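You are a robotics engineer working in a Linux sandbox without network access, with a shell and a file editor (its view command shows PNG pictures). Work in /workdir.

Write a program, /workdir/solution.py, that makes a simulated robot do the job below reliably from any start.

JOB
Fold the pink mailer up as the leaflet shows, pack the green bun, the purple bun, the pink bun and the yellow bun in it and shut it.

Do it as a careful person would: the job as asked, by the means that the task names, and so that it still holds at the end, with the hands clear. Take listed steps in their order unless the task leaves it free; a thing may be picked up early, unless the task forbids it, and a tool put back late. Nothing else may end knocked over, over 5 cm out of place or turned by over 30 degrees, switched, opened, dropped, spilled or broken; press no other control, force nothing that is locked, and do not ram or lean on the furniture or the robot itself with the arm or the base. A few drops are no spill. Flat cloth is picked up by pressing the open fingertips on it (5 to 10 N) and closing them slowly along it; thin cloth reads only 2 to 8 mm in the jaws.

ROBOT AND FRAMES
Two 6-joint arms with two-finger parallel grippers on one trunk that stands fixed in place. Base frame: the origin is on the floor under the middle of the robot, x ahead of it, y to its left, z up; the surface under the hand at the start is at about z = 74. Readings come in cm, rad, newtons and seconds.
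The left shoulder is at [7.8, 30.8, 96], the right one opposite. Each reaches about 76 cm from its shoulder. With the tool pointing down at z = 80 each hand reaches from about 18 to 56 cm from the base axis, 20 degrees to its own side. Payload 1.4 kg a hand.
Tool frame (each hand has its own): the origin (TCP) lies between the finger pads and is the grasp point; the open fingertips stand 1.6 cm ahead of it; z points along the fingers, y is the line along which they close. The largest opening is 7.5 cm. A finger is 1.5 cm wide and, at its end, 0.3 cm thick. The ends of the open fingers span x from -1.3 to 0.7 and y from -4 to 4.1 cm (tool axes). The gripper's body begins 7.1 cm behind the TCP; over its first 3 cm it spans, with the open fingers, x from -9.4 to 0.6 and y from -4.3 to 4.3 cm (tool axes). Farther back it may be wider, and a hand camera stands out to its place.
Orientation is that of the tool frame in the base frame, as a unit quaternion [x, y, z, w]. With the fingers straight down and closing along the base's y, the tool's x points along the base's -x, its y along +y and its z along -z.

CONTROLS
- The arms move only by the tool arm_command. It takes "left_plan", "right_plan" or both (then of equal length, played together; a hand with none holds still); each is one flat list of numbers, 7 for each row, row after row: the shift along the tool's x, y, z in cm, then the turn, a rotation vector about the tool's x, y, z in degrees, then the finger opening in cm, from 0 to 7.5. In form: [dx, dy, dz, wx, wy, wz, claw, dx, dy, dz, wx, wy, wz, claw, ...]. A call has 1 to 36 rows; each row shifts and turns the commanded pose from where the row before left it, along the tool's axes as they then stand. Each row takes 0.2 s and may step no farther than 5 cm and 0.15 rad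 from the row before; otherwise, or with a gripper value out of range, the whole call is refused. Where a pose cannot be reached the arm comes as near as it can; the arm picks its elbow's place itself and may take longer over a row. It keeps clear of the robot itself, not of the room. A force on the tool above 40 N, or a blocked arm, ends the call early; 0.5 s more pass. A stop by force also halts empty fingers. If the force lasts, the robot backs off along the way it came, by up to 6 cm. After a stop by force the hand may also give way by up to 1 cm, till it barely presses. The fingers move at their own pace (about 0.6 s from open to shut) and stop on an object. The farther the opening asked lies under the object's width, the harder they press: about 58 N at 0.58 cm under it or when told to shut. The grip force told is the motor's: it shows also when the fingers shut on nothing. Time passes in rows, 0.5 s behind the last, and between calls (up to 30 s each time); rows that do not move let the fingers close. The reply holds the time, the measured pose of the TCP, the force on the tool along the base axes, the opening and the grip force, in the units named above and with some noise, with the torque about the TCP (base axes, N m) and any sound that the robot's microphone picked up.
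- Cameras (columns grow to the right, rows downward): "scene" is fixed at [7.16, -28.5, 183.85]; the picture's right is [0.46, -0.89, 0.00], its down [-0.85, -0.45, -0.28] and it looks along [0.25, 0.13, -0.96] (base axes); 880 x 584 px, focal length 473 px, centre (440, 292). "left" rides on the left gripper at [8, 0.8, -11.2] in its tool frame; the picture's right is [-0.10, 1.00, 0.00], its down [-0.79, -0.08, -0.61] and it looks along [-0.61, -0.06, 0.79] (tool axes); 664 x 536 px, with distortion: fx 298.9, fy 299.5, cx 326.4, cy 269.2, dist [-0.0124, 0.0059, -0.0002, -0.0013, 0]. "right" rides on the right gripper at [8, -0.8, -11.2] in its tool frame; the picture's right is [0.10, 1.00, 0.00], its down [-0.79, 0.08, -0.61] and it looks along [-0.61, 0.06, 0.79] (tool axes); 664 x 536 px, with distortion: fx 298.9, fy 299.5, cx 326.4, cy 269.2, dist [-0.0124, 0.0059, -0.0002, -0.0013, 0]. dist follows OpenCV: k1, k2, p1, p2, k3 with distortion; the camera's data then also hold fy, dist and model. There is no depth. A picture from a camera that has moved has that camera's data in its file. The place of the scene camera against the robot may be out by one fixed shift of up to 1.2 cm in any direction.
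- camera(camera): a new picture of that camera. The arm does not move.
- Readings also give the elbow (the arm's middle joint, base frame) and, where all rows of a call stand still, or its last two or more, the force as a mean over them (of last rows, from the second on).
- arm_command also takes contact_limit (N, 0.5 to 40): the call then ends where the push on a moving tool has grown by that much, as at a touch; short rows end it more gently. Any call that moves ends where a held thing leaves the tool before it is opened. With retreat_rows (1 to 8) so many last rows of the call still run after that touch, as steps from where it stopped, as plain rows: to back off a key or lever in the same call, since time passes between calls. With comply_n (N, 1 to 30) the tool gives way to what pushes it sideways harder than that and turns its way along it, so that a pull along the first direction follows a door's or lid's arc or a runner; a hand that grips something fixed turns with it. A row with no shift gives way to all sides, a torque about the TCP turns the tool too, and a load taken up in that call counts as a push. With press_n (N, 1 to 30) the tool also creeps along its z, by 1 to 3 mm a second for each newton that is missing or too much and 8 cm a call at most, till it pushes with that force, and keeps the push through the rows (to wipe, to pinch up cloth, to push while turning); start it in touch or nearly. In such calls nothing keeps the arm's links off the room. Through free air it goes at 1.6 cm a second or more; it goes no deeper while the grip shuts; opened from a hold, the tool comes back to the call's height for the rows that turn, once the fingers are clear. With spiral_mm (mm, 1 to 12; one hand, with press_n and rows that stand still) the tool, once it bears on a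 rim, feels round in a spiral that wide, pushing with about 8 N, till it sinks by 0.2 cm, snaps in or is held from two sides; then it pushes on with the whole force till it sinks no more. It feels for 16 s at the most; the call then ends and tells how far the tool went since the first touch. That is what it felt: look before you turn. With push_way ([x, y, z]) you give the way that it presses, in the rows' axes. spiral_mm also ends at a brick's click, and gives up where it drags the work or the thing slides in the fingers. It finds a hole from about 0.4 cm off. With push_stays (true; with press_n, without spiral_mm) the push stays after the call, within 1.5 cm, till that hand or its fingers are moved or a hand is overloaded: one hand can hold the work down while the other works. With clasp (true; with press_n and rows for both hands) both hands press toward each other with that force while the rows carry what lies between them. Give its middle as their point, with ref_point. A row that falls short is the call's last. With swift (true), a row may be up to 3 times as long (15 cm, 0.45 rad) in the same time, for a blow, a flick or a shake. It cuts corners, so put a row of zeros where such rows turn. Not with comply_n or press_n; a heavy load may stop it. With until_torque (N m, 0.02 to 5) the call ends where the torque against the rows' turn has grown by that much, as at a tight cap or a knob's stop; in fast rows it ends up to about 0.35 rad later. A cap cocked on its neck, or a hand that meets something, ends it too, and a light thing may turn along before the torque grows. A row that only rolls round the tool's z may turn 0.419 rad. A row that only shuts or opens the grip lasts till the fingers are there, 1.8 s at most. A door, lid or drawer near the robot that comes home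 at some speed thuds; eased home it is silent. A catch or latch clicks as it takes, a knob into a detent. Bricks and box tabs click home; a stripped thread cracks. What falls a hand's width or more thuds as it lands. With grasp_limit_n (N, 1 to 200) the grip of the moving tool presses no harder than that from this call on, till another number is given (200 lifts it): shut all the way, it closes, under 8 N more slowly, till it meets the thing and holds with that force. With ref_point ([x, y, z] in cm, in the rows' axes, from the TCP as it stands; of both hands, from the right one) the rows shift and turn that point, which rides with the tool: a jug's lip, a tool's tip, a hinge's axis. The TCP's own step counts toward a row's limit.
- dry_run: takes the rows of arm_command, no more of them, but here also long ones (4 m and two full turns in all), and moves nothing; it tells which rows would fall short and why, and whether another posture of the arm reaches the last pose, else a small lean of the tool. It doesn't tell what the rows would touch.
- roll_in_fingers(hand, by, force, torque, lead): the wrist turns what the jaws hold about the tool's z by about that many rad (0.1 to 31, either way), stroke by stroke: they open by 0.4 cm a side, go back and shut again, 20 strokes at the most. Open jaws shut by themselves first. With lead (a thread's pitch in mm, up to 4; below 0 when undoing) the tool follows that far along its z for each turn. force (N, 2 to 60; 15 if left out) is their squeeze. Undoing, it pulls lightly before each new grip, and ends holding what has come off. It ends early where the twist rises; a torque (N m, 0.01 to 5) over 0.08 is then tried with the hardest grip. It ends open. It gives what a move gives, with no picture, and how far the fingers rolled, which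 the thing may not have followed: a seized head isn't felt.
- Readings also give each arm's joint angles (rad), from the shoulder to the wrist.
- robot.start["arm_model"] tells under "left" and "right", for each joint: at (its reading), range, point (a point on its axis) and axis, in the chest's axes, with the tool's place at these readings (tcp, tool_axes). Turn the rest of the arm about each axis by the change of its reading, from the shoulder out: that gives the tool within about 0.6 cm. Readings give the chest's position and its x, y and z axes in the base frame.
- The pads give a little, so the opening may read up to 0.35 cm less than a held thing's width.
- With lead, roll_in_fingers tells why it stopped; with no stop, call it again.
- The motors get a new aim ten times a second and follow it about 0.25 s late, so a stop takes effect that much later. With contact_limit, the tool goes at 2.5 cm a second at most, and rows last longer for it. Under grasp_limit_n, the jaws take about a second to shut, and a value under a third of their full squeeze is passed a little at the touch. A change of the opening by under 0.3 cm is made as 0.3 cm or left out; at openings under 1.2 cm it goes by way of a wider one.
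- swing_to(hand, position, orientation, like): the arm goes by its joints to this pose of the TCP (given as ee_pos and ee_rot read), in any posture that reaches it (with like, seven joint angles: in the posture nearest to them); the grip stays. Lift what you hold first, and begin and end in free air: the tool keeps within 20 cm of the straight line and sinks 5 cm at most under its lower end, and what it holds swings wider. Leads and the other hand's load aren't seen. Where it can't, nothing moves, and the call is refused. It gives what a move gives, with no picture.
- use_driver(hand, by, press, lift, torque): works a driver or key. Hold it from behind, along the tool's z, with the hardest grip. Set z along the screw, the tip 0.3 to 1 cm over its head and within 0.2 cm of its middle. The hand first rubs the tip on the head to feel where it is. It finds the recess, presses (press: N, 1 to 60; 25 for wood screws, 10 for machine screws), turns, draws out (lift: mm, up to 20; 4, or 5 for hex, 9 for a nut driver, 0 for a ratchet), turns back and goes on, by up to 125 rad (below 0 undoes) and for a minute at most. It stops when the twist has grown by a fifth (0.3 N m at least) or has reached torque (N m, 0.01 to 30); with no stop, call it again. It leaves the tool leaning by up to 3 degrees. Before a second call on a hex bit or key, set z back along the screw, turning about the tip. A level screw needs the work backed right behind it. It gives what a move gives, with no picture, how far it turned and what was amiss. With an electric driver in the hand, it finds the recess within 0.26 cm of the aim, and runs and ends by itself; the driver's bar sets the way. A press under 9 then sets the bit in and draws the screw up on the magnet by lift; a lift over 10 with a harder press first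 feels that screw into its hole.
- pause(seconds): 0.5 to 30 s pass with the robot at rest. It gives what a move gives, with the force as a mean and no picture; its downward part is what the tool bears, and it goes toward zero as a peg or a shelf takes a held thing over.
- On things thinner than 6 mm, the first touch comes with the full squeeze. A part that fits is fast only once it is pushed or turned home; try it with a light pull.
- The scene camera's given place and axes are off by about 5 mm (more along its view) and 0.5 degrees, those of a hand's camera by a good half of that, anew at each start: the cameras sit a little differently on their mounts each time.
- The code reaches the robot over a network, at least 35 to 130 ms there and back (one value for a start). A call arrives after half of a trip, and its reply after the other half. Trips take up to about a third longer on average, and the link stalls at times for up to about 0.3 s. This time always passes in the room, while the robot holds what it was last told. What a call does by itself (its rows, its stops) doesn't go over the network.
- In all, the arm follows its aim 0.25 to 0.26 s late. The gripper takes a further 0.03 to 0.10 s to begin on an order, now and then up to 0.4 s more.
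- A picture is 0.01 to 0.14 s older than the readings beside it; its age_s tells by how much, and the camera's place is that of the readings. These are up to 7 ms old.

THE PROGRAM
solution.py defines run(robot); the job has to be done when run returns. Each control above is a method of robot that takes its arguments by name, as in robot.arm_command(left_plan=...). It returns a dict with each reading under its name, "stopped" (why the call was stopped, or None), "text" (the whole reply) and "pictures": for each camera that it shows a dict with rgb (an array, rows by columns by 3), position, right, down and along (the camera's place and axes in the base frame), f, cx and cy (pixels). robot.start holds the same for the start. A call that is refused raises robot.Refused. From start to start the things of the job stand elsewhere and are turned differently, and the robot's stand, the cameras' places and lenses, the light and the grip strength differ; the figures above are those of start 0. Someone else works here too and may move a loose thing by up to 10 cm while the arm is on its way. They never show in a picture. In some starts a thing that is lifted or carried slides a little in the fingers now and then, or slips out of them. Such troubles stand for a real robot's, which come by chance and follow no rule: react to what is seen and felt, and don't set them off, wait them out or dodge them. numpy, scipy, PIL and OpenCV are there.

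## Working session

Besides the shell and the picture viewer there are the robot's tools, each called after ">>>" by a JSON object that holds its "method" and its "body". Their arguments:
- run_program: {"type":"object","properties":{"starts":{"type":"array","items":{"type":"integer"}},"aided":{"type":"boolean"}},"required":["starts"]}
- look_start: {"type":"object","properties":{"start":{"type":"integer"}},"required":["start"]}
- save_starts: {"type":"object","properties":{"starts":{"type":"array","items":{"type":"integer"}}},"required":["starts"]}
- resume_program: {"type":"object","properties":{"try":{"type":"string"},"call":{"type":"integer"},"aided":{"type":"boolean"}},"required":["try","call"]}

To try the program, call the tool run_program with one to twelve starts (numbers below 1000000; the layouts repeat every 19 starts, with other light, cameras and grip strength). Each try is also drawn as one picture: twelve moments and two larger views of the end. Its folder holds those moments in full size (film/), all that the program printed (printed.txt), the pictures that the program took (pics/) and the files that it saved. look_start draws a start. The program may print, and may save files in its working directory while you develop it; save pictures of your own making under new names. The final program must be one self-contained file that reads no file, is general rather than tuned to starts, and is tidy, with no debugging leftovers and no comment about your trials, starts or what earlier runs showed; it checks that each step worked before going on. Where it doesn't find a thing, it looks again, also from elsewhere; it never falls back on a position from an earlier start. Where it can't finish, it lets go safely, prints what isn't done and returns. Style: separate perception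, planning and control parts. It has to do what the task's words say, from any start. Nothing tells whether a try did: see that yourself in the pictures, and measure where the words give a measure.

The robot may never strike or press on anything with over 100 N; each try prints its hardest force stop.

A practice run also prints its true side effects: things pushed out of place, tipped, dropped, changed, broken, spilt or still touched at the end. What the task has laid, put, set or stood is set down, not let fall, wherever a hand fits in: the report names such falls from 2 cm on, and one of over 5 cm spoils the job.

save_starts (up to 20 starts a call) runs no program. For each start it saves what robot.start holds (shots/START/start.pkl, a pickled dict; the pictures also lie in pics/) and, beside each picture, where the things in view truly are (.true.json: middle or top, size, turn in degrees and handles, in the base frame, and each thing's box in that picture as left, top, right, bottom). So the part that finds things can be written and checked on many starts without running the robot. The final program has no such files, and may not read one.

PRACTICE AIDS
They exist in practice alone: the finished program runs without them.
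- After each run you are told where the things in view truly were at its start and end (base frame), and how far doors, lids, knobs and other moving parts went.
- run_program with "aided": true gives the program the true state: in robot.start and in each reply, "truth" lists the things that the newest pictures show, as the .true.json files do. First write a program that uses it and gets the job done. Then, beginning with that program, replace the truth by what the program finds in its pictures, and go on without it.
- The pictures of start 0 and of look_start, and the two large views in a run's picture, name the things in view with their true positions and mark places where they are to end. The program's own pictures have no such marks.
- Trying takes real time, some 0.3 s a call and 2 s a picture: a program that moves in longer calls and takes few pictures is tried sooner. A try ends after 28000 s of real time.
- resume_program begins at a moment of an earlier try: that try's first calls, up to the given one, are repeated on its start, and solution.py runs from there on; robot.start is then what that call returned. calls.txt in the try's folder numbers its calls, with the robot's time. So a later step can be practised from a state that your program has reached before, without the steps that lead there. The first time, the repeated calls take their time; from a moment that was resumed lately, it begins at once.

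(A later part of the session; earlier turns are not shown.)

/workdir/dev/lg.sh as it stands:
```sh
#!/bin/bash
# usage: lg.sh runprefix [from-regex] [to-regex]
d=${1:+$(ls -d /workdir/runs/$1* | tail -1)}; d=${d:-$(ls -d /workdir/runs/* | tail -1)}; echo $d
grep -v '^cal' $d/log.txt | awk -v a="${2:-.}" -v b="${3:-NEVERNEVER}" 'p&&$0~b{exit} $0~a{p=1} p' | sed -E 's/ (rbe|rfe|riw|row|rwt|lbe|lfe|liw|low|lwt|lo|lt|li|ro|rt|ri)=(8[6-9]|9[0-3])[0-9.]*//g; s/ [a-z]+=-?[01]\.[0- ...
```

>>> {"method": "run_program", "body": {"starts": [0,1,2,3,4,5,6,8], "aided": true}}

```text
start 0: the program ran to its end; ended at 707 s after 469 calls; force stops 0; side effects: none; picture: runs/069_start0/film.png
truly, at the start (base frame, cm): pink mailer middle [30.4, -4.3, 74.1], turned -99.0 degrees; green bun middle [45.7, 16.3, 76.0], turned -110.0 degrees; pink mailer inside top [30.8, -4.3, 74.3], turned -99.0 degrees; purple bun middle [46.9, 32.1, 76.0], turned -146.0 degrees; pink bun middle [49.4, -38.4, 76.0], turned -120.0 degrees; yellow bun middle [24.6, -43.6, 76.0], turned -108.0 degrees; pink mailer right back ear middle [36.2, -20.1, 74.1], turned to 0.0 degrees (shut 90.0, open 0.0); pink mailer right outer wall middle [27.9, -20.1, 74.1], turned to -0.0 degrees (shut 90.0, open 0.0); pink mailer right wall top middle [27.4, -23.5, 74.1], turned to -0.0 degrees (shut 90.0, open 0.0); pink mailer right inner wall middle [26.8, -26.9, 74.1], turned to -0.0 degrees (shut 90.0, open 0.0); pink mailer right lid wing middle [44.5, -20.7, 74.1], turned to 0.0 degrees (shut 90.0, open 0.0); pink mailer right front ear middle [20.1, -17.6, 74.1], turned to -0.0 degrees (shut 90.0, open 0.0); pink mailer back wall middle [38.6, -5.6, 74.1], turned to -0.0 degrees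 (shut 90.0, open 0.0); pink mailer lid middle [46.7, -6.9, 74.1], turned to -0.0 degrees (shut 90.0, open 0.0); pink mailer front wall middle [22.2, -3.0, 74.1], turned to 0.0 degrees (shut 90.0, open 0.0); pink mailer tuck flap middle [54.4, -8.1, 74.1], turned to -0.0 degrees (shut 90.0, open 0.0)
truly, at the end (base frame, cm): pink mailer middle [40.9, -0.8, 74.1], turned -86.0 degrees; green bun middle [33.7, 45.7, 76.0], turned -91.0 degrees; pink mailer inside top [41.3, -0.8, 74.3], turned -86.0 degrees; purple bun middle [45.4, 45.6, 76.0], turned 179.0 degrees; pink bun middle [44.7, -48.0, 76.0], turned -90.0 degrees; yellow bun middle [24.6, -43.6, 76.0], turned -108.0 degrees; pink mailer right inner wall middle [42.3, -22.2, 79.3], turned to 1.0 degrees (shut 90.0, open 0.0); pink mailer right wall top middle [42.1, -19.4, 77.5], turned to 0.9 degrees (shut 90.0, open 0.0); pink mailer left wall top middle [39.8, 15.9, 79.5], turned to 37.5 degrees (shut 90.0, open 0.0); pink mailer right front ear middle [38.4, -13.5, 77.4], turned to 89.6 degrees (shut 90.0, open 0.0); pink mailer right outer wall middle [41.9, -16.4, 75.7], turned to 30.1 degrees (shut 90.0, open 0.0); pink mailer left inner wall middle [40.0, 13.0, 80.8], turned to 72.2 degrees (shut 90.0, open 0.0); pink mailer left lid wing middle [47.3, 13.6, 85.2], turned to 1.1 degrees (shut 90.0, open 0.0); pink mailer right lid wing middle [49.1, -14.3, 85.2], turned to 0.0 degrees (shut 90.0, open 0.0); pink mailer left outer wall middle [39.9, 14.0, 76.6], turned to 51.7 degrees (shut 90.0, open 0.0); pink mailer left front ear middle [36.7, 11.5, 77.4], turned to 87.5 degrees (shut 90.0, open 0.0)
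truly, parts that move: pink mailer right back ear turns from 90 (shut) to 0 (open) degrees: 0 at the start, 0 to 153.7 on the way, 89.7 at the end; pink mailer right outer wall turns from 90 (shut) to 0 (open) degrees: -0 at the start, -0 to 88.7 on the way, 30.1 at the end; pink mailer right wall top turns from 90 (shut) to 0 (open) degrees: -0 at the start, -0 to 7.5 on the way, 0.9 at the end; pink mailer right inner wall turns from 90 (shut) to 0 (open) degrees: -0 at the start, -0 to 6.8 on the way, 1 at the end; pink mailer right lid wing turns from 90 (shut) to 0 (open) degrees: 0 at the start, 0 to 0 on the way, 0 at the end; pink mailer right front ear turns from 90 (shut) to 0 (open) degrees: -0 at the start, -10.8 to 152.5 on the way, 89.6 at the end; pink mailer back wall turns from 90 (shut) to 0 (open) degrees: -0 at the start, -0 to 137.6 on the way, 78.6 at the end; pink mailer lid turns from 90 (shut) to 0 (open) degrees: -0 at the start, -1.7 to 0.8 on the way, 0.3 at the end
could not lock the left end: the tab of the left end did not click
could not lock the left end: the tab of the left end did not click
could not lock the left end: the tab of the left end did not click
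could not lock the left end: the right hand fell short
not done: lock the left end; lock the right end; pack the green bun; pack the purple bun; pack the pink bun; pack the yellow bun; fold the right wing; fold the left wing; fold the tuck; shut the lid

start 1: the program ran to its end; ended at 181 s after 120 calls; force stops 0; side effects: bun mailer right back ear is still touched; picture: runs/069_start1/film.png
truly, at the start (base frame, cm): pink mailer middle [39.0, -9.2, 74.1], turned -79.0 degrees; green bun middle [59.5, 18.1, 76.0], turned -3.0 degrees; pink mailer inside top [39.4, -9.1, 74.3], turned -79.0 degrees; purple bun middle [33.5, 32.0, 76.0], turned -121.0 degrees; pink bun middle [67.9, -42.5, 76.0], turned -83.0 degrees; yellow bun middle [27.8, -41.0, 76.0], turned -16.0 degrees; pink mailer left wall top middle [35.2, 9.9, 74.1], turned to -0.0 degrees (shut 90.0, open 0.0); pink mailer left inner wall middle [34.5, 13.2, 74.1], turned to -0.0 degrees (shut 90.0, open 0.0); pink mailer left outer wall middle [35.9, 6.5, 74.1], turned to -0.0 degrees (shut 90.0, open 0.0); pink mailer right front ear middle [34.0, -25.3, 74.1], turned to -0.0 degrees (shut 90.0, open 0.0); pink mailer left front ear middle [28.1, 3.6, 74.1], turned to -0.0 degrees (shut 90.0, open 0.0); pink mailer right outer wall middle [42.2, -24.9, 74.1], turned to -0.0 degrees (shut 90.0, open 0.0); pink mailer front wall middle [30.9, -10.8, 74.1], turned to 0.0 degrees (shut 90.0, open 0.0); pink mailer left back ear middle [44.1, 6.9, 74.1], turned to 0.0 degrees (shut 90.0, open 0.0); pink mailer right wall top middle [42.9, -28.3, 74.1], turned to -0.0 degrees (shut 90.0, open 0.0); pink mailer right inner wall middle [43.6, -31.6, 74.1], turned to -0.0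 degrees (shut 90.0, open 0.0)
truly, at the end (base frame, cm): pink mailer middle [37.1, -6.3, 76.4], turned -112.0 degrees; green bun middle [48.0, 45.9, 76.0], turned 1.0 degrees; pink mailer inside top [37.5, -6.5, 76.4], turned -112.0 degrees; purple bun middle [30.6, 45.6, 76.0], turned -89.0 degrees; pink bun middle [49.4, -43.6, 76.0], turned -86.0 degrees; yellow bun middle [27.8, -41.0, 76.0], turned -16.0 degrees; pink mailer right back ear middle [37.8, -22.5, 76.3], turned to -1.4 degrees (shut 90.0, open 0.0); pink mailer left front ear middle [36.0, 10.1, 80.0], turned to 1.1 degrees (shut 90.0, open 0.0); pink mailer right lid wing middle [43.6, -24.1, 82.0], turned to -1.0 degrees (shut 90.0, open 0.0); pink mailer right outer wall middle [31.0, -21.1, 76.4], turned to 0.6 degrees (shut 90.0, open 0.0); pink mailer right wall top middle [29.7, -24.3, 76.5], turned to 0.0 degrees (shut 90.0, open 0.0); pink mailer right inner wall middle [28.4, -27.5, 76.5], turned to 0.0 degrees (shut 90.0, open 0.0); pink mailer left wall top middle [44.6, 11.7, 76.4], turned to 1.0 degrees (shut 90.0, open 0.0); pink mailer left outer wall middle [43.3, 8.5, 76.4], turned to 0.1 degrees (shut 90.0, open 0.0); pink mailer left inner wall middle [45.9, 14.8, 76.5], turned to 1.1 degrees (shut 90.0, open 0.0); pink mailer right front ear middle [24.8, -17.1, 80.0], turned to 1.3 degrees (shut 90.0, open 0.0)
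truly, parts that move: pink mailer left wall top turns from 90 (shut) to 0 (open) degrees: -0 at the start, -0 to 1 on the way, 1 at the end; pink mailer left inner wall turns from 90 (shut) to 0 (open) degrees: -0 at the start, -0 to 1.1 on the way, 1.1 at the end; pink mailer left outer wall turns from 90 (shut) to 0 (open) degrees: -0 at the start, -0 to 1.3 on the way, 0.1 at the end; pink mailer right front ear turns from 90 (shut) to 0 (open) degrees: -0 at the start, -0 to 1.6 on the way, 1.3 at the end; pink mailer left front ear turns from 90 (shut) to 0 (open) degrees: -0 at the start, -0 to 1.1 on the way, 1.1 at the end; pink mailer right outer wall turns from 90 (shut) to 0 (open) degrees: -0 at the start, -0 to 2.4 on the way, 0.6 at the end; pink mailer front wall turns from 90 (shut) to 0 (open) degrees: 0 at the start, 0 to 4.3 on the way, 1.1 at the end; pink mailer left back ear turns from 90 (shut) to 0 (open) degrees: 0 at the start, 0 to 47.5 on the way, 24.5 at the end
could not raise the front and back walls: the left hand fell short
could not raise the front and back walls: the left hand fell short
could not raise the front and back walls: the left hand fell short
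could not raise the front and back walls: the left hand fell short
not done: raise the front and back walls; fold the left back ear in; fold the left front ear in; fold the right back ear in; fold the right front ear in; raise the right end; raise the left end; lock the left end; lock the right end; pack the green bun; pack the purple bun; pack the pink bun; pack the yellow bun; fold the right wing; fold the left wing; fold the tuck; shut the lid
the hands could not be parked: the left hand fell short

start 2: the program ran to its end; ended at 860 s after 550 calls; force stops 0; side effects: none; picture: runs/069_start2/film.png
truly, at the start (base frame, cm): pink mailer middle [31.2, -12.6, 74.1], turned -102.0 degrees; green bun middle [57.6, 16.4, 76.0], turned 72.0 degrees; pink mailer inside top [31.6, -12.7, 74.3], turned -102.0 degrees; purple bun middle [42.4, 16.6, 76.0], turned -47.0 degrees; pink bun middle [39.6, -37.9, 76.0], turned 109.0 degrees; yellow bun middle [44.9, -57.9, 76.0], turned -37.0 degrees; pink mailer right outer wall middle [27.8, -28.3, 74.1], turned to -0.0 degrees (shut 90.0, open 0.0); pink mailer right wall top middle [27.1, -31.7, 74.1], turned to -0.0 degrees (shut 90.0, open 0.0); pink mailer right back ear middle [36.0, -28.8, 74.1], turned to 0.0 degrees (shut 90.0, open 0.0); pink mailer right inner wall middle [26.4, -35.0, 74.1], turned to -0.0 degrees (shut 90.0, open 0.0); pink mailer right front ear middle [20.1, -25.3, 74.1], turned to -0.0 degrees (shut 90.0, open 0.0); pink mailer right lid wing middle [44.3, -29.8, 74.1], turned to 0.0 degrees (shut 90.0, open 0.0); pink mailer back wall middle [39.3, -14.4, 74.1], turned to -0.0 degrees (shut 90.0, open 0.0); pink mailer front wall middle [23.1, -10.9,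 74.1], turned to 0.0 degrees (shut 90.0, open 0.0); pink mailer lid middle [47.3, -16.1, 74.1], turned to -0.0 degrees (shut 90.0, open 0.0); pink mailer left inner wall middle [36.0, 9.7, 74.1], turned to -0.0 degrees (shut 90.0, open 0.0)
truly, at the end (base frame, cm): pink mailer middle [28.2, 11.8, 74.1], turned -85.0 degrees; pink mailer left wall top middle [27.0, 24.2, 80.5], turned to 87.9 degrees (shut 90.0, open 0.0); pink mailer left outer wall middle [27.0, 24.6, 77.3], turned to 89.6 degrees (shut 90.0, open 0.0); pink mailer left lid wing middle [27.2, 23.5, 78.1], turned to 89.0 degrees (shut 90.0, open 0.0); pink mailer left inner wall middle [27.1, 23.9, 77.4], turned to 91.4 degrees (shut 90.0, open 0.0); pink mailer left front ear middle [24.1, 24.0, 77.2], turned to 89.4 degrees (shut 90.0, open 0.0); pink mailer lid middle [28.2, 11.8, 80.4], turned to 89.1 degrees (shut 90.0, open 0.0); pink mailer tuck flap middle [23.3, 11.3, 77.6], turned to 90.5 degrees (shut 90.0, open 0.0); pink mailer back wall middle [33.3, 12.2, 77.3], turned to 91.2 degrees (shut 90.0, open 0.0); pink mailer front wall middle [23.0, 11.3, 77.3], turned to 89.1 degrees (shut 90.0, open 0.0)
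truly, parts that move: pink mailer right outer wall turns from 90 (shut) to 0 (open) degrees: -0 at the start, -0 to 90.4 on the way, 89.6 at the end; pink mailer right wall top turns from 90 (shut) to 0 (open) degrees: -0 at the start, -0 to 98 on the way, 92.5 at the end; pink mailer right back ear turns from 90 (shut) to 0 (open) degrees: 0 at the start, 0 to 154.3 on the way, 89.4 at the end; pink mailer right inner wall turns from 90 (shut) to 0 (open) degrees: -0 at the start, -0 to 111.1 on the way, 86.8 at the end; pink mailer right front ear turns from 90 (shut) to 0 (open) degrees: -0 at the start, -11.1 to 152.8 on the way, 89.4 at the end; pink mailer right lid wing turns from 90 (shut) to 0 (open) degrees: 0 at the start, 0 to 152.7 on the way, 89.7 at the end; pink mailer back wall turns from 90 (shut) to 0 (open) degrees: -0 at the start, -0 to 138.2 on the way, 91.2 at the end; pink mailer front wall turns from 90 (shut) to 0 (open) degrees: 0 at the start, 0 to 139.1 on the way, 89.1 at the end

start 3: the program ran to its end; ended at 891 s after 608 calls; force stops 0; side effects: none; picture: runs/069_start3/film.png
truly, at the start (base frame, cm): pink mailer middle [30.4, -7.5, 74.1], turned -120.0 degrees; green bun middle [53.0, 19.7, 76.0], turned 129.0 degrees; pink mailer inside top [30.8, -7.7, 74.3], turned -120.0 degrees; purple bun middle [36.4, 23.3, 76.0], turned 64.0 degrees; pink bun middle [49.5, -45.1, 76.0], turned -136.0 degrees; yellow bun middle [31.4, -48.1, 76.0], turned 164.0 degrees; pink mailer right back ear middle [30.1, -24.4, 74.1], turned to 0.0 degrees (shut 90.0, open 0.0); pink mailer left front ear middle [30.8, 9.3, 74.1], turned to -0.0 degrees (shut 90.0, open 0.0); pink mailer front wall middle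 [23.3, -3.3, 74.1], turned to 0.0 degrees (shut 90.0, open 0.0); pink mailer right lid wing middle [37.6, -27.9, 74.1], turned to 0.0 degrees (shut 90.0, open 0.0); pink mailer right outer wall middle [22.4, -21.3, 74.1], turned to -0.0 degrees (shut 90.0, open 0.0); pink mailer back wall middle [37.6, -11.7, 74.1], turned to -0.0 degrees (shut 90.0, open 0.0); pink mailer left outer wall middle [38.5, 6.3, 74.1], turned to -0.0 degrees (shut 90.0, open 0.0); pink mailer right wall top middle [20.6, -24.4, 74.1], turned to -0.0 degrees (shut 90.0, open 0.0); pink mailer lid middle [44.7, -15.8, 74.1], turned to -0.0 degrees (shut 90.0, open 0.0); pink mailer left wall top middle [40.2, 9.3, 74.1], turned to -0.0 degrees (shut 90.0, open 0.0)
truly, at the end (base frame, cm): pink mailer middle [29.0, 10.2, 74.1], turned -86.0 degrees; pink mailer left wall top middle [28.0, 22.7, 80.5], turned to 85.3 degrees (shut 90.0, open 0.0); pink mailer left outer wall middle [28.0, 23.1, 77.3], turned to 89.6 degrees (shut 90.0, open 0.0); pink mailer left lid wing middle [28.2, 21.9, 78.0], turned to 91.5 degrees (shut 90.0, open 0.0); pink mailer left inner wall middle [28.0, 22.3, 77.4], turned to 94.0 degrees (shut 90.0, open 0.0); pink mailer left front ear middle [25.1, 22.5, 77.2], turned to 89.4 degrees (shut 90.0, open 0.0); pink mailer lid middle [29.0, 10.2, 80.3], turned to 90.2 degrees (shut 90.0, open 0.0); pink mailer back wall middle [34.0, 10.6, 77.3], turned to 91.2 degrees (shut 90.0, open 0.0); pink mailer tuck flap middle [24.1, 9.9, 77.4], turned to 89.5 degrees (shut 90.0, open 0.0); pink mailer front wall middle [23.8, 9.8, 77.3], turned to 89.1 degrees (shut 90.0, open 0.0); pink mailer right wall top middle [29.9, -2.2, 80.4], turned to 92.1 degrees (shut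 90.0, open 0.0); pink mailer right outer wall middle [30.0, -2.6, 77.3], turned to 89.6 degrees (shut 90.0, open 0.0)
truly, parts that move: pink mailer right back ear turns from 90 (shut) to 0 (open) degrees: 0 at the start, 0 to 154.9 on the way, 89.4 at the end; pink mailer left front ear turns from 90 (shut) to 0 (open) degrees: -0 at the start, -5.9 to 153.5 on the way, 89.4 at the end; pink mailer front wall turns from 90 (shut) to 0 (open) degrees: 0 at the start, 0 to 138.7 on the way, 89.1 at the end; pink mailer right lid wing turns from 90 (shut) to 0 (open) degrees: 0 at the start, 0 to 152.4 on the way, 89.4 at the end; pink mailer right outer wall turns from 90 (shut) to 0 (open) degrees: -0 at the start, -0 to 90.4 on the way, 89.6 at the end; pink mailer back wall turns from 90 (shut) to 0 (open) degrees: -0 at the start, -0 to 138 on the way, 91.2 at the end; pink mailer left outer wall turns from 90 (shut) to 0 (open) degrees: -0 at the start, -0 to 90.4 on the way, 89.6 at the end; pink mailer right wall top turns from 90 (shut) to 0 (open) degrees: -0 at the start, -0 to 99 on the way, 92.1 at the end
could not clear the table: the arm was stopped: stopped in row 6 (left hand): the held thing left the tool; the commanded pose is now the measured one
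could not pack the pink bun: the arm was stopped: stopped in row 9 (right hand): the held thing left the tool; the commanded pose is now the measured one
could not pack the yellow bun: the yellow bun is not where it was

start 4: the program ran to its end; ended at 761 s after 546 calls; force stops 0; side effects: none; picture: runs/069_start4/film.png
truly, at the start (base frame, cm): pink mailer middle [24.9, 6.2, 74.1], turned -104.0 degrees; green bun middle [32.5, 38.5, 76.0], turned 86.0 degrees; pink mailer inside top [25.3, 6.2, 74.3], turned -104.0 degrees; purple bun middle [45.0, 27.2, 76.0], turned -23.0 degrees; pink bun middle [28.5, -24.5, 76.0], turned -25.0 degrees; yellow bun middle [25.2, -42.7, 76.0], turned -44.0 degrees; pink mailer right back ear middle [29.4, -10.0, 74.1], turned to 0.0 degrees (shut 90.0, open 0.0); pink mailer right lid wing middle [37.6, -11.2, 74.1], turned to 0.0 degrees (shut 90.0, open 0.0); pink mailer right outer wall middle [21.2, -9.3, 74.1], turned to -0.0 degrees (shut 90.0, open 0.0); pink mailer right wall top middle [20.4, -12.7, 74.1], turned to -0.0 degrees (shut 90.0, open 0.0); pink mailer right inner wall middle [19.6, -16.0, 74.1], turned to -0.0 degrees (shut 90.0, open 0.0); pink mailer front wall middle [16.9, 8.2, 74.1], turned to 0.0 degrees (shut 90.0, open 0.0); pink mailer back wall middle [33.0, 4.3, 74.1], turned to -0.0 degrees (shut 90.0, open 0.0); pink mailer left outer wall middle [28.7, 21.8, 74.1], turned to -0.0 degrees (shut 90.0, open 0.0); pink mailer left front ear middle [20.4, 22.5, 74.1], turned to -0.0 degrees (shut 90.0, open 0.0); pink mailer right front ear middle [13.5, -6.2, 74.1], turned to -0.0 degrees (shut 90.0, open 0.0)
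truly, at the end (base frame, cm): pink mailer middle [33.4, 0.3, 74.1], turned -91.0 degrees; green bun middle [46.9, 16.4, 76.4], turned 153.0 degrees; pink mailer inside top [33.8, 0.3, 74.3], turned -91.0 degrees; purple bun middle [44.5, 43.8, 76.0], turned -1.0 degrees; pink bun middle [38.1, -48.3, 76.0], turned 0.0 degrees; yellow bun middle [25.2, -42.7, 76.0], turned -44.0 degrees; pink mailer right lid wing middle [38.6, -13.8, 85.4], turned to -0.3 degrees (shut 90.0, open 0.0); pink mailer left lid wing middle [39.1, 14.2, 85.4], turned to 1.2 degrees (shut 90.0, open 0.0); pink mailer right wall top middle [33.2, -12.2, 80.5], turned to 85.4 degrees (shut 90.0, open 0.0); pink mailer left wall top middle [33.7, 12.8, 80.5], turned to 89.9 degrees (shut 90.0, open 0.0); pink mailer right outer wall middle [33.2, -12.5, 77.3], turned to 89.6 degrees (shut 90.0, open 0.0); pink mailer left outer wall middle [33.7, 13.2, 77.3], turned to 89.6 degrees (shut 90.0, open 0.0); pink mailer right inner wall middle [33.2, -11.8, 77.4], turned to 93.9 degrees (shut 90.0, open 0.0); pink mailer right back ear middle [36.1, -12.3, 77.2], turned to 89.4 degrees (shut 90.0, open 0.0); pink mailer tuck flap middle [39.1, 0.2, 93.2], turned to -0.0 degrees (shut 90.0, open 0.0)
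truly, parts that move: pink mailer right back ear turns from 90 (shut) to 0 (open) degrees: 0 at the start, 0 to 151.6 on the way, 89.4 at the end; pink mailer right lid wing turns from 90 (shut) to 0 (open) degrees: 0 at the start, -0.4 to 0 on the way, -0.3 at the end; pink mailer right outer wall turns from 90 (shut) to 0 (open) degrees: -0 at the start, -0 to 90.4 on the way, 89.6 at the end; pink mailer right wall top turns from 90 (shut) to 0 (open) degrees: -0 at the start, -0 to 98.7 on the way, 85.4 at the end; pink mailer right inner wall turns from 90 (shut) to 0 (open) degrees: -0 at the start, -0 to 110.1 on the way, 93.9 at the end; pink mailer front wall turns from 90 (shut) to 0 (open) degrees: 0 at the start, 0 to 137.9 on the way, 89.2 at the end; pink mailer back wall turns from 90 (shut) to 0 (open) degrees: -0 at the start, -0 to 138.4 on the way, 89.2 at the end; pink mailer left outer wall turns from 90 (shut) to 0 (open) degrees: -0 at the start, -0 to 90.4 on the way, 89.6 at the end
could not clear the table: the arm was stopped: stopped in row 5 (left hand): the held thing left the tool; the commanded pose is now the measured one
could not pack the green bun: the arm was stopped: stopped in row 16 (left hand): the held thing left the tool; the commanded pose is now the measured one
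could not pack the green bun: the green bun was not found
could not pack the green bun: the green bun was not found
could not pack the green bun: the green bun was not found
not done: pack the green bun; pack the purple bun; pack the pink bun; pack the yellow bun; fold the right wing; fold the left wing; fold the tuck; shut the lid

start 5: the program ran to its end; ended at 28 s after 27 calls; force stops 0; side effects: none; picture: runs/069_start5/film.png
truly, at the start (base frame, cm): pink mailer middle [39.1, -12.3, 74.1], turned -76.0 degrees; green bun middle [47.1, 12.8, 76.0], turned -119.0 degrees; pink mailer inside top [39.5, -12.2, 74.3], turned -76.0 degrees; purple bun middle [62.0, 20.3, 76.0], turned -139.0 degrees; pink bun middle [34.3, -45.2, 76.0], turned 13.0 degrees; yellow bun middle [45.3, -49.1, 76.0], turned 125.0 degrees; pink mailer left front ear middle [27.6, 0.0, 74.1], turned to -0.0 degrees (shut 90.0, open 0.0); pink mailer right front ear middle [34.9, -28.6, 74.1], turned to -0.0 degrees (shut 90.0, open 0.0); pink mailer left outer wall middle [35.2, 3.3, 74.1], turned to -0.0 degrees (shut 90.0, open 0.0); pink mailer left wall top middle [34.3, 6.6, 74.1], turned to -0.0 degrees (shut 90.0, open 0.0); pink mailer left inner wall middle [33.5, 9.9, 74.1], turned to -0.0 degrees (shut 90.0, open 0.0); pink mailer front wall middle [31.1, -14.3, 74.1], turned to 0.0 degrees (shut 90.0, open 0.0); pink mailer right outer wall middle [43.1, -27.8, 74.1], turned to -0.0 degrees (shut 90.0, open 0.0); pink mailer left back ear middle [43.4, 4.1, 74.1], turned to 0.0 degrees (shut 90.0, open 0.0); pink mailer right wall top middle [43.9, -31.1, 74.1], turned to -0.0 degrees (shut 90.0, open 0.0); pink mailer right inner wall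 middle [44.8, -34.4, 74.1], turned to -0.0 degrees (shut 90.0, open 0.0)
truly, at the end (base frame, cm): pink mailer middle [39.1, -12.3, 74.1], turned -76.0 degrees; green bun middle [47.1, 12.8, 76.0], turned -119.0 degrees; pink mailer inside top [39.5, -12.2, 74.3], turned -76.0 degrees; purple bun middle [62.0, 20.3, 76.0], turned -139.0 degrees; pink bun middle [34.3, -45.2, 76.0], turned 13.0 degrees; yellow bun middle [45.3, -49.1, 76.0], turned 125.0 degrees; pink mailer right front ear middle [34.9, -28.6, 74.1], turned to -0.0 degrees (shut 90.0, open 0.0); pink mailer right outer wall middle [43.1, -27.8, 74.1], turned to -0.0 degrees (shut 90.0, open 0.0); pink mailer right wall top middle [43.9, -31.1, 74.1], turned to -0.0 degrees (shut 90.0, open 0.0); pink mailer right inner wall middle [44.8, -34.4, 74.1], turned to -0.0 degrees (shut 90.0, open 0.0); pink mailer front wall middle [31.1, -14.3, 74.1], turned to 0.0 degrees (shut 90.0, open 0.0); pink mailer right back ear middle [50.7, -24.5, 74.1], turned to 0.0 degrees (shut 90.0, open 0.0); pink mailer left inner wall middle [33.5, 9.9, 74.1], turned to -0.0 degrees (shut 90.0, open 0.0); pink mailer left wall top middle [34.3, 6.6, 74.1], turned to -0.0 degrees (shut 90.0, open 0.0); pink mailer left front ear middle [27.6, 0.0, 74.1], turned to -0.0 degrees (shut 90.0, open 0.0); pink mailer back wall middle [47.2, -10.2, 74.1], turned to -0.0 degrees (shut 90.0, open 0.0)
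truly, parts that move: pink mailer left front ear turns from 90 (shut) to 0 (open) degrees: -0 at the start, -0 to -0 on the way, -0 at the end; pink mailer right front ear turns from 90 (shut) to 0 (open) degrees: -0 at the start, -0 to -0 on the way, -0 at the end; pink mailer left outer wall turns from 90 (shut) to 0 (open) degrees: -0 at the start, -0 to -0 on the way, -0 at the end; pink mailer left wall top turns from 90 (shut) to 0 (open) degrees: -0 at the start, -0 to -0 on the way, -0 at the end; pink mailer left inner wall turns from 90 (shut) to 0 (open) degrees: -0 at the start, -0 to -0 on the way, -0 at the end; pink mailer front wall turns from 90 (shut) to 0 (open) degrees: 0 at the start, 0 to 0 on the way, 0 at the end; pink mailer right outer wall turns from 90 (shut) to 0 (open) degrees: -0 at the start, -0 to -0 on the way, -0 at the end; pink mailer left back ear turns from 90 (shut) to 0 (open) degrees: 0 at the start, 0 to 0 on the way, 0 at the end
could not find the mailer: the left hand fell short
could not find the mailer: the left hand fell short
could not find the mailer: the left hand fell short
could not find the mailer: the left hand fell short
not done: find the mailer; clear the table; raise the front and back walls; fold the left back ear in; fold the left front ear in; fold the right back ear in; fold the right front ear in; raise the right end; raise the left end; lock the left end; lock the right end; pack the green bun; pack the purple bun; pack the pink bun; pack the yellow bun; fold the right wing; fold the left wing; fold the tuck; shut the lid
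the hands could not be parked: no free way for the left hand

start 6: the program ran to its end; ended at 112 s after 97 calls; force stops 0; side effects: none; picture: runs/069_start6/film.png
truly, at the start (base frame, cm): pink mailer middle [31.1, 8.2, 74.1], turned -118.0 degrees; green bun middle [52.2, 29.6, 76.0], turned 124.0 degrees; pink mailer inside top [31.4, 8.1, 74.3], turned -118.0 degrees; purple bun middle [24.8, 33.1, 76.0], turned 43.0 degrees; pink bun middle [47.0, -26.7, 76.0], turned -28.0 degrees; yellow bun middle [27.0, -25.8, 76.0], turned -78.0 degrees; pink mailer right back ear middle [31.5, -8.6, 74.1], turned to 0.0 degrees (shut 90.0, open 0.0); pink mailer left outer wall middle [38.5, 22.4, 74.1], turned to -0.0 degrees (shut 90.0, open 0.0); pink mailer right lid wing middle [39.1, -11.8, 74.1], turned to 0.0 degrees (shut 90.0, open 0.0); pink mailer left wall top middle [40.1, 25.5, 74.1], turned to -0.0 degrees (shut 90.0, open 0.0); pink mailer left front ear middle [30.7, 25.1, 74.1], turned to -0.0 degrees (shut 90.0, open 0.0); pink mailer left back ear middle [45.1, 17.5, 74.1], turned to 0.0 degrees (shut 90.0, open 0.0); pink mailer right outer wall middle [23.6, -5.9, 74.1], turned to -0.0 degrees (shut 90.0, open 0.0); pink mailer left inner wall middle [41.7, 28.5, 74.1], turned to -0.0 degrees (shut 90.0, open 0.0); pink mailer right wall top middle [22.0, -9.0, 74.1], turned to -0.0 degrees (shut 90.0, open 0.0); pink mailer right inner wall middle [20.5, -12.0, 74.1], turned to -0.0 degrees (shut 90.0, open 0.0)
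truly, at the end (base frame, cm): pink mailer middle [31.1, 8.2, 74.1], turned -118.0 degrees; green bun middle [43.5, 49.8, 76.0], turned 89.0 degrees; pink mailer inside top [31.4, 8.1, 74.3], turned -118.0 degrees; purple bun middle [24.8, 33.1, 76.0], turned 43.0 degrees; pink bun middle [49.3, -47.8, 76.0], turned 1.0 degrees; yellow bun middle [27.0, -25.8, 76.0], turned -78.0 degrees; pink mailer left front ear middle [30.7, 25.1, 74.1], turned to -0.0 degrees (shut 90.0, open 0.0); pink mailer left inner wall middle [41.7, 28.5, 74.1], turned to -0.0 degrees (shut 90.0, open 0.0); pink mailer left wall top middle [40.1, 25.5, 74.1], turned to -0.0 degrees (shut 90.0, open 0.0); pink mailer left outer wall middle [38.5, 22.4, 74.1], turned to -0.0 degrees (shut 90.0, open 0.0); pink mailer right inner wall middle [20.5, -12.0, 74.1], turned to -0.0 degrees (shut 90.0, open 0.0); pink mailer front wall middle [23.7, 12.1, 74.1], turned to 0.0 degrees (shut 90.0, open 0.0); pink mailer left back ear middle [45.1, 17.5, 74.1], turned to 0.0 degrees (shut 90.0, open 0.0); pink mailer right lid wing middle [39.1, -11.8, 74.1], turned to 0.0 degrees (shut 90.0, open 0.0); pink mailer right wall top middle [22.0, -9.0, 74.1], turned to -0.0 degrees (shut 90.0, open 0.0); pink mailer right back ear middle [31.5, -8.6, 74.1], turned to 0.0 degrees (shut 90.0, open 0.0)
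truly, parts that move: pink mailer right back ear turns from 90 (shut) to 0 (open) degrees: 0 at the start, 0 to 0 on the way, 0 at the end; pink mailer left outer wall turns from 90 (shut) to 0 (open) degrees: -0 at the start, -0 to -0 on the way, -0 at the end; pink mailer right lid wing turns from 90 (shut) to 0 (open) degrees: 0 at the start, 0 to 0 on the way, 0 at the end; pink mailer left wall top turns from 90 (shut) to 0 (open) degrees: -0 at the start, -0 to -0 on the way, -0 at the end; pink mailer left front ear turns from 90 (shut) to 0 (open) degrees: -0 at the start, -0 to -0 on the way, -0 at the end; pink mailer left back ear turns from 90 (shut) to 0 (open) degrees: 0 at the start, 0 to 0 on the way, 0 at the end; pink mailer right outer wall turns from 90 (shut) to 0 (open) degrees: -0 at the start, -0 to -0 on the way, -0 at the end; pink mailer left inner wall turns from 90 (shut) to 0 (open) degrees: -0 at the start, -0 to -0 on the way, -0 at the end
could not clear the table: the yellow bun is not where it was
could not clear the table: the yellow bun is not where it was
could not clear the table: the yellow bun is not where it was
could not clear the table: the yellow bun is not where it was
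not done: clear the table; raise the front and back walls; fold the left back ear in; fold the left front ear in; fold the right back ear in; fold the right front ear in; raise the right end; raise the left end; lock the left end; lock the right end; pack the green bun; pack the purple bun; pack the pink bun; pack the yellow bun; fold the right wing; fold the left wing; fold the tuck; shut the lid

start 8: the program ran to its end; ended at 908 s after 638 calls; force stops 1, the hardest at 40 N; side effects: none; picture: runs/069_start8/film.png
truly, at the start (base frame, cm): pink mailer middle [36.2, -21.6, 74.1], turned -92.0 degrees; green bun middle [54.6, 14.8, 76.0], turned -12.0 degrees; pink mailer inside top [36.6, -21.6, 74.3], turned -92.0 degrees; purple bun middle [33.5, 20.3, 76.0], turned -31.0 degrees; pink bun middle [41.9, -54.0, 76.0], turned -140.0 degrees; yellow bun middle [65.5, -38.8, 76.0], turned 55.0 degrees; pink mailer left front ear middle [28.7, -6.5, 74.1], turned to -0.0 degrees (shut 90.0, open 0.0); pink mailer left wall top middle [37.0, -2.1, 74.1], turned to -0.0 degrees (shut 90.0, open 0.0); pink mailer left inner wall middle [37.2, 1.3, 74.1], turned to -0.0 degrees (shut 90.0, open 0.0); pink mailer left outer wall middle [36.9, -5.6, 74.1], turned to -0.0 degrees (shut 90.0, open 0.0); pink mailer left back ear middle [45.0, -7.2, 74.1], turned to 0.0 degrees (shut 90.0, open 0.0); pink mailer front wall middle [27.9, -21.2, 74.1], turned to 0.0 degrees (shut 90.0, open 0.0); pink mailer right front ear middle [27.4, -35.9, 74.1], turned to -0.0 degrees (shut 90.0, open 0.0); pink mailer right outer wall middle [35.5, -37.5, 74.1], turned to -0.0 degrees (shut 90.0, open 0.0); pink mailer right wall top middle [35.3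, -41.0, 74.1], turned to -0.0 degrees (shut 90.0, open 0.0); pink mailer right inner wall middle [35.2, -44.4, 74.1], turned to -0.0 degrees (shut 90.0, open 0.0)
truly, at the end (base frame, cm): pink mailer middle [33.4, -0.3, 74.1], turned -91.0 degrees; green bun middle [34.4, 7.8, 76.3], turned 176.0 degrees; pink mailer inside top [33.8, -0.3, 74.3], turned -91.0 degrees; purple bun middle [34.3, 2.3, 76.3], turned 179.0 degrees; pink bun middle [35.7, -4.2, 76.3], turned -85.0 degrees; yellow bun middle [65.5, -38.8, 76.0], turned 55.0 degrees; pink mailer right lid wing middle [38.6, -14.4, 85.4], turned to -1.1 degrees (shut 90.0, open 0.0); pink mailer left lid wing middle [38.9, 13.6, 85.4], turned to 1.3 degrees (shut 90.0, open 0.0); pink mailer right wall top middle [33.3, -12.8, 80.4], turned to 94.0 degrees (shut 90.0, open 0.0); pink mailer left wall top middle [33.6, 12.2, 80.5], turned to 89.0 degrees (shut 90.0, open 0.0); pink mailer right outer wall middle [33.2, -13.2, 77.3], turned to 89.6 degrees (shut 90.0, open 0.0); pink mailer left outer wall middle [33.6, 12.5, 77.3], turned to 89.6 degrees (shut 90.0, open 0.0); pink mailer right inner wall middle [33.3, -12.4, 77.3], turned to 85.4 degrees (shut 90.0, open 0.0); pink mailer tuck flap middle [38.9, -0.4, 93.2], turned to -0.8 degrees (shut 90.0, open 0.0); pink mailer lid middle [38.7, -0.4, 85.4], turned to -0.4 degrees (shut 90.0, open 0.0)
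truly, parts that move: pink mailer left front ear turns from 90 (shut) to 0 (open) degrees: -0 at the start, -1.2 to 153.4 on the way, 89.4 at the end; pink mailer left wall top turns from 90 (shut) to 0 (open) degrees: -0 at the start, -0 to 89.4 on the way, 89 at the end; pink mailer left inner wall turns from 90 (shut) to 0 (open) degrees: -0 at the start, -0 to 110.8 on the way, 90.4 at the end; pink mailer left outer wall turns from 90 (shut) to 0 (open) degrees: -0 at the start, -0 to 90.3 on the way, 89.6 at the end; pink mailer left back ear turns from 90 (shut) to 0 (open) degrees: 0 at the start, -11 to 149.3 on the way, 89.4 at the end; pink mailer front wall turns from 90 (shut) to 0 (open) degrees: 0 at the start, 0 to 138.1 on the way, 89.1 at the end; pink mailer right front ear turns from 90 (shut) to 0 (open) degrees: -0 at the start, -9.8 to 153 on the way, 89.4 at the end; pink mailer right outer wall turns from 90 (shut) to 0 (open) degrees: -0 at the start, -0 to 90.4 on the way, 89.6 at the end
could not raise the front and back walls: the arm was stopped: stopped in row 5 (right hand): the force on the tool passed its limit at 40 N (the readings are from after the stop); the commanded pose is now the measured one
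could not fold the right back ear in: the crease of the right back ear stands at only 60 degrees
could not pack the purple bun: the purple bun is not where it was
could not pack the purple bun: the purple bun is not where it was
could not pack the purple bun: the purple bun is not where it was
could not pack the pink bun: the arm was stopped: stopped in row 7 (right hand): the held thing left the tool; the commanded pose is now the measured one
could not pack the pink bun: the pink bun was not found
could not pack the pink bun: the pink bun was not found
could not pack the pink bun: the pink bun was not found
not done: pack the pink bun; pack the yellow bun; fold the right wing; fold the left wing; fold the tuck; shut the lid
```

```bash
cd /workdir/dev; W=150 ./lg.sh 069_start0 "## lock the left" | grep -v " led \| see \|^stand" | sed -E 's/ (row|low|fw)=[0-9.]+//g; s/\([-0-9. ]*\)//' | awk '/drag [0-9]/{if(!(n++%3==0))next} {print}' | head -60
```

```text
/workdir/runs/069_start0
## lock the left end 0
t416 #279 pinch 0.21 l p 9.6 15.5 11.4 e 0.04 0.10 -0.14 F 0 -0 -0 | 
t447 #299 clamp w 0.29 r p -0.4 -12.5 3.3 e -0.09 -0.02 -0.12 F 0 0 -0 |  bw=77.3
t451 #302 clamped w 0.23 r p 0.3 -12.3 2.2 e 0.61 0.23 0.45 F -2 -0 9 |  bw=83.6
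== checkpoint held_left call 302 t 451.50  bw=83.6
t466 #307 rolled w 2.60 l p -1.0 11.6 3.2 e 0.47 -0.11 0.33 F -0 0 2 |  lwt=69.8
t469 #308 squeezed w 0.86 l p -1.2 12.5 3.5 e 0.35 -0.04 0.16 F 1 -2 -1 | (40.8 -0.5 4 tilt1) liw=112.6 lwt=67.4
t472 #309 drag top w 0.89 g 15 l p -1.4 12.5 4.3 e 0.10 -0.02 0.11 F 1 -1 -0 | (40.8 -0.4 5 tilt1) liw=116.0 lwt=63.8
t474 #310 drag 0.6 w 0.89 g 14 l p -1.5 12.5 3.9 e 0.01 -0.05 0.32 F -1 0 5 |  liw=115.7 lwt=64.1
t477 #313 drag 1.4 w 0.91 g 12 l p -1.3 12.6 3.5 e 0.19 0.05 0.65 F -5 2 15 |  liw=114.8 lwt=65.1
t480 #316 drag 2.1 w 0.91 g 12 l p -1.2 12.6 2.9 e 0.34 0.07 0.84 F -5 2 15 |  liw=113.8 lwt=66.1
t484 #318 drag top w 0.86 g 32 l p -1.4 12.5 4.5 e 0.17 -0.03 0.33 F 1 -1 -0 | (40.8 -0.3 5 tilt1) liw=118.9 lwt=60.7
t487 #320 drag 0.9 w 0.84 g 32 l p -1.4 12.6 4.1 e 0.13 0.07 0.79 F -6 2 21 |  liw=117.9 lwt=61.7
t491 #322 drag top w 0.89 g 8 l p -1.3 12.6 4.3 e 0.20 0.04 0.11 F -0 -0 0 | (40.9 -0.3 4 tilt1) liw=119.3 lwt=60.2
t494 #324 drag 0.9 w 0.89 g 8 l p -1.4 12.6 3.9 e 0.15 0.08 0.56 F -4 1 11 |  liw=118.6 lwt=61.0
t497 #327 drag 1.6 w 0.89 g 9 l p -1.2 12.6 3.2 e 0.35 0.12 0.62 F -4 1 13 |  liw=117.4 lwt=62.3
t499 #330 drag 2.4 w 0.91 g 9 l p -1.0 12.6 2.6 e 0.53 0.12 0.76 F -4 1 12 |  liw=116.0 lwt=63.8
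t502 #331 drag top w 0.84 g 37 l p -1.4 12.5 4.2 e 0.12 -0.04 -0.02 F 1 -1 0 |  liw=119.9 lwt=59.7
t506 #334 drag 1.1 w 0.84 g 37 l p -1.4 12.6 3.8 e 0.09 0.05 0.71 F -5 2 20 |  liw=119.2 lwt=60.5
XX Setback('the tab of the left end did not click') lock_end:2142
## lock the left end 1
t526 #349 pinch 0.23 r p -5.9 -9.3 5.0 e -0.05 -0.01 -0.01 F 1 0 0 |  bw=78.6
t542 #361 clamp w 0.23 r p -0.3 -12.5 3.5 e 0.05 0.03 0.08 F -0 0 0 |  bw=77.4
t545 #364 clamped w 0.23 r p 0.7 -12.2 2.4 e 0.96 0.31 0.58 F -0 -0 2 |  bw=87.8
== checkpoint held_left call 364 t 545.90  bw=87.8
t556 #369 rolled w 2.53 l p -1.2 11.6 3.3 e 0.32 -0.15 0.34 F 0 -0 0 |  liw=108.4 lwt=54.6
t559 #370 squeezed w 0.86 l p -1.3 12.5 3.5 e 0.19 -0.01 0.09 F 1 -2 -2 | (41.4 -0.1 3 tilt1) liw=119.2 lwt=60.4
t562 #371 drag top w 0.87 g 14 l p -1.3 12.5 4.4 e 0.24 -0.00 0.13 F 0 -1 -0 | (41.4 0.0 2 tilt1) liw=119.8 lwt=59.7
t563 #372 drag 0.6 w 0.87 g 14 l p -1.4 12.6 3.9 e 0.16 0.05 0.32 F -0 -0 0 |  liw=119.1 lwt=60.5
t567 #375 drag 1.4 w 0.89 g 12 l p -1.3 12.6 3.6 e 0.26 0.08 0.75 F -5 1 15 |  liw=118.0 lwt=61.7
t570 #378 drag 2.1 w 0.89 g 12 l p -1.1 12.6 2.9 e 0.44 0.06 0.85 F -5 2 16 |  liw=115.9 lwt=63.9
t574 #380 drag top w 0.86 g 32 l p -1.3 12.6 4.5 e 0.26 0.04 0.26 F -0 -1 -0 | (41.4 -0.1 2 tilt1) liw=119.8 lwt=59.8
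t577 #382 drag 0.9 w 0.84 g 32 l p -1.3 12.5 4.0 e 0.23 -0.02 0.72 F -6 2 16 |  liw=118.9 lwt=60.7
t580 #385 drag 1.6 w 0.84 g 33 l p -1.4 12.7 3.6 e 0.14 0.16 1.01 F -9 2 30 |  liw=118.4 lwt=61.2
t583 #386 drag top w 0.89 g 9 l p -1.3 12.5 4.4 e 0.19 0.04 0.14 F 0 -1 -0 | (41.4 -0.1 2 tilt1) liw=119.7 lwt=59.8
t587 #389 drag 1.1 w 0.84 g 34 l p -1.3 12.6 3.7 e 0.24 0.08 0.62 F -3 1 16 |  liw=118.5 lwt=61.2
t590 #392 drag 1.9 w 0.84 g 34 l p -1.4 12.7 3.2 e 0.10 0.17 0.91 F -8 3 29 |  liw=118.2 lwt=61.5
t594 #393 drag top w 0.86 g 35 l p -1.2 12.5 4.3 e 0.33 0.02 0.04 F 0 -1 -0 | (41.4 -0.1 2 tilt1) liw=120.0 lwt=59.5
t597 #396 drag 1.1 w 0.84 g 35 l p -1.2 12.6 3.8 e 0.34 0.05 0.70 F -4 1 17 |  liw=119.1 lwt=60.5
t600 #399 drag 1.9 w 0.84 g 34 l p -1.3 12.7 3.3 e 0.21 0.21 0.99 F -11 2 31 |  liw=118.5 lwt=61.1
XX Setback('the tab of the left end did not click') lock_end:2142
## lock the left end 2
t618 #412 pinch 0.21 r p -5.9 -9.2 4.9 e -0.07 0.05 -0.13 F 1 0 0 |  bw=79.0 rfe=80.1
t633 #424 clamp w 0.29 r p -0.2 -12.3 3.5 e 0.06 0.16 0.13 F -0 0 1 |  bw=76.6
t637 #427 clamped w 0.23 r p 0.8 -12.2 2.5 e 1.06 0.30 0.68 F -1 0 8 |  bw=86.2
== checkpoint held_left call 427 t 637.40  bw=86.2
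t648 #432 rolled w 2.60 l p -1.1 11.6 3.2 e 0.39 -0.17 0.24 F -0 -0 1 |  liw=108.3 lwt=54.5
t651 #433 squeezed w 0.84 l p -1.0 12.3 3.2 e 0.48 -0.19 -0.08 F 1 -3 -2 |  liw=119.9 lwt=59.7
t654 #434 drag top w 0.89 g 10 l p -1.2 12.4 4.2 e 0.36 -0.11 0.02 F 0 -2 -1 |  liw=119.8 lwt=59.7
t658 #437 drag 1.1 w 0.89 g 10 l p -1.2 12.4 3.7 e 0.35 -0.09 0.63 F -5 -0 13 |  liw=118.1 lwt=61.5
t660 #440 drag 1.9 w 0.91 g 10 l p -0.9 12.5 3.0 e 0.60 -0.05 0.64 F -4 -0 14 |  liw=116.9 lwt=62.8
t666 #443 drag top w 0.86 g 31 l p -1.1 12.4 4.3 e 0.44 -0.08 0.12 F 1 -1 -0 | (41.5 -0.4 2 tilt1) liw=120.5 lwt=59.0
t667 #444 drag 0.6 w 0.84 g 31 l p -1.1 12.5 4.0 e 0.41 -0.02 0.40 F -2 -1 8 |  liw=119.8 lwt=59.7
t670 #447 drag 1.4 w 0.86 g 31 l p -1.1 12.6 3.8 e 0.40 0.06 0.96 F -9 1 29 |  liw=119.0 lwt=60.6
t674 #449 drag top w 0.89 g 10 l p -1.0 12.5 4.2 e 0.48 0.02 0.01 F 0 -2 -0 | (41.6 -0.3 2 tilt1) liw=119.8 lwt=59.8
t677 #451 drag 0.9 w 0.91 g 10 l p -1.1 12.6 3.7 e 0.46 0.06 0.40 F -3 1 13 |  liw=118.4 lwt=61.2
t681 #454 drag 1.6 w 0.91 g 4 l p -0.8 12.6 3.0 e 0.68 0.09 0.42 F -2 -1 7 |  liw=117.3 lwt=62.4
t684 #457 drag 2.4 w 0.93 g 5 l p -0.7 12.6 2.3 e 0.80 0.05 0.48 F -2 0 6 |  liw=117.1 lwt=62.6
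t687 #458 drag top w 0.84 g 36 l p -1.0 12.6 4.2 e 0.47 0.13 -0.03 F 0 -2 -0 | (41.5 -0.2 2 tilt1) liw=120.6 lwt=59.0
```

```bash
cd /workdir/dev; W=260 ./lg.sh 069_start1 "## raise the front" | tail -14;  W=260 ./lg.sh 069_start5 | head -12; grep -h -m3 "out of reach" ../runs/069_start5/log.txt | cut -c1-600
```

```text
t169 #112 led w 0.20 r p 8.4 -15.8 3.2 e 0.21 0.19 0.12 F 0 -0 0 | (37.2 -6.3 -22 tilt25) bw=70.4
t174 #115 see ls 37.58 -6.99 -23.2 moved [ 0.38  1.02 -1.23] share 0.76/271 b=25 b=68 lbe=23 | (37.2 -6.3 -22 tilt25)
  !! call 116 ['left hand out of reach, approached as far as the arm can: row 2 (row 2: joint 6 at its end (1 is at the shoulder); short by 0.5 cm and 0.017 rad)']
XX Setback('the left hand fell short') raise_walls:1966 take_front_wall:1951 take:1773 move:1561 play:1540
## raise the front and back walls 1
  !! call 117 ['left hand out of reach, approached as far as the arm can: row 3 (row 3: joint 6 at its end (1 is at the shoulder); short by 1.1 cm and 0.0 rad)']
XX Setback('the left hand fell short') recover:2410 hands_off:2406 let_go:1786 play:1540
## raise the front and back walls 2
  !! call 118 ['left hand out of reach, approached as far as the arm can: row 3 (row 3: joint 6 at its end (1 is at the shoulder); short by 1.2 cm and 0.0 rad)']
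XX Setback('the left hand fell short') recover:2410 hands_off:2406 let_go:1786 play:1540
## raise the front and back walls 3
  !! call 119 ['left hand out of reach, approached as far as the arm can: row 3 (row 3: joint 6 at its end (1 is at the shoulder); short by 1.1 cm and 0.0 rad)']
XX Setback('the left hand fell short') recover:2410 hands_off:2406 let_go:1786 play:1540
  !! call 120 ['left hand out of reach, approached as far as the arm can: row 3 (row 3: joint 6 at its end (1 is at the shoulder); short by 1.0 cm and 0.0 rad)']
/workdir/runs/069_start5
## find the mailer 0
survey 65.38 0.08 21.3 (0.14317778630913328, 69.6) leaflet [[ 68.62 -20.23  74.26]
 [ 72.28  21.61  74.26]] edge 22.50
  !! call 24 ['left hand out of reach, approached as far as the arm can: row 9 (row 9: joint 4 at its end (1 is at the shoulder); short by 4.2 cm and 0.122 rad)']
XX Setback('the left hand fell short') prepare:2374 calibrate:1664 play:1540
## find the mailer 1
  !! call 25 ['left hand out of reach, approached as far as the arm can: row 1 (row 1: joint 4 at its end (1 is at the shoulder); short by 4.3 cm and 0.105 rad)']
XX Setback('the left hand fell short') prepare:2373 survey:1625 play:1540
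## find the mailer 2
  !! call 26 ['left hand out of reach, approached as far as the arm can: row 1 (row 1: joint 4 at its end (1 is at the shoulder); short by 4.4 cm and 0.105 rad)']
XX Setback('the left hand fell short') prepare:2373 survey:1625 play:1540
  !! call 24 ['left hand out of reach, approached as far as the arm can: row 9 (row 9: joint 4 at its end (1 is at the shoulder); short by 4.2 cm and 0.122 rad)']
  !! call 25 ['left hand out of reach, approached as far as the arm can: row 1 (row 1: joint 4 at its end (1 is at the shoulder); short by 4.3 cm and 0.105 rad)']
  !! call 26 ['left hand out of reach, approached as far as the arm can: row 1 (row 1: joint 4 at its end (1 is at the shoulder); short by 4.4 cm and 0.105 rad)']
```

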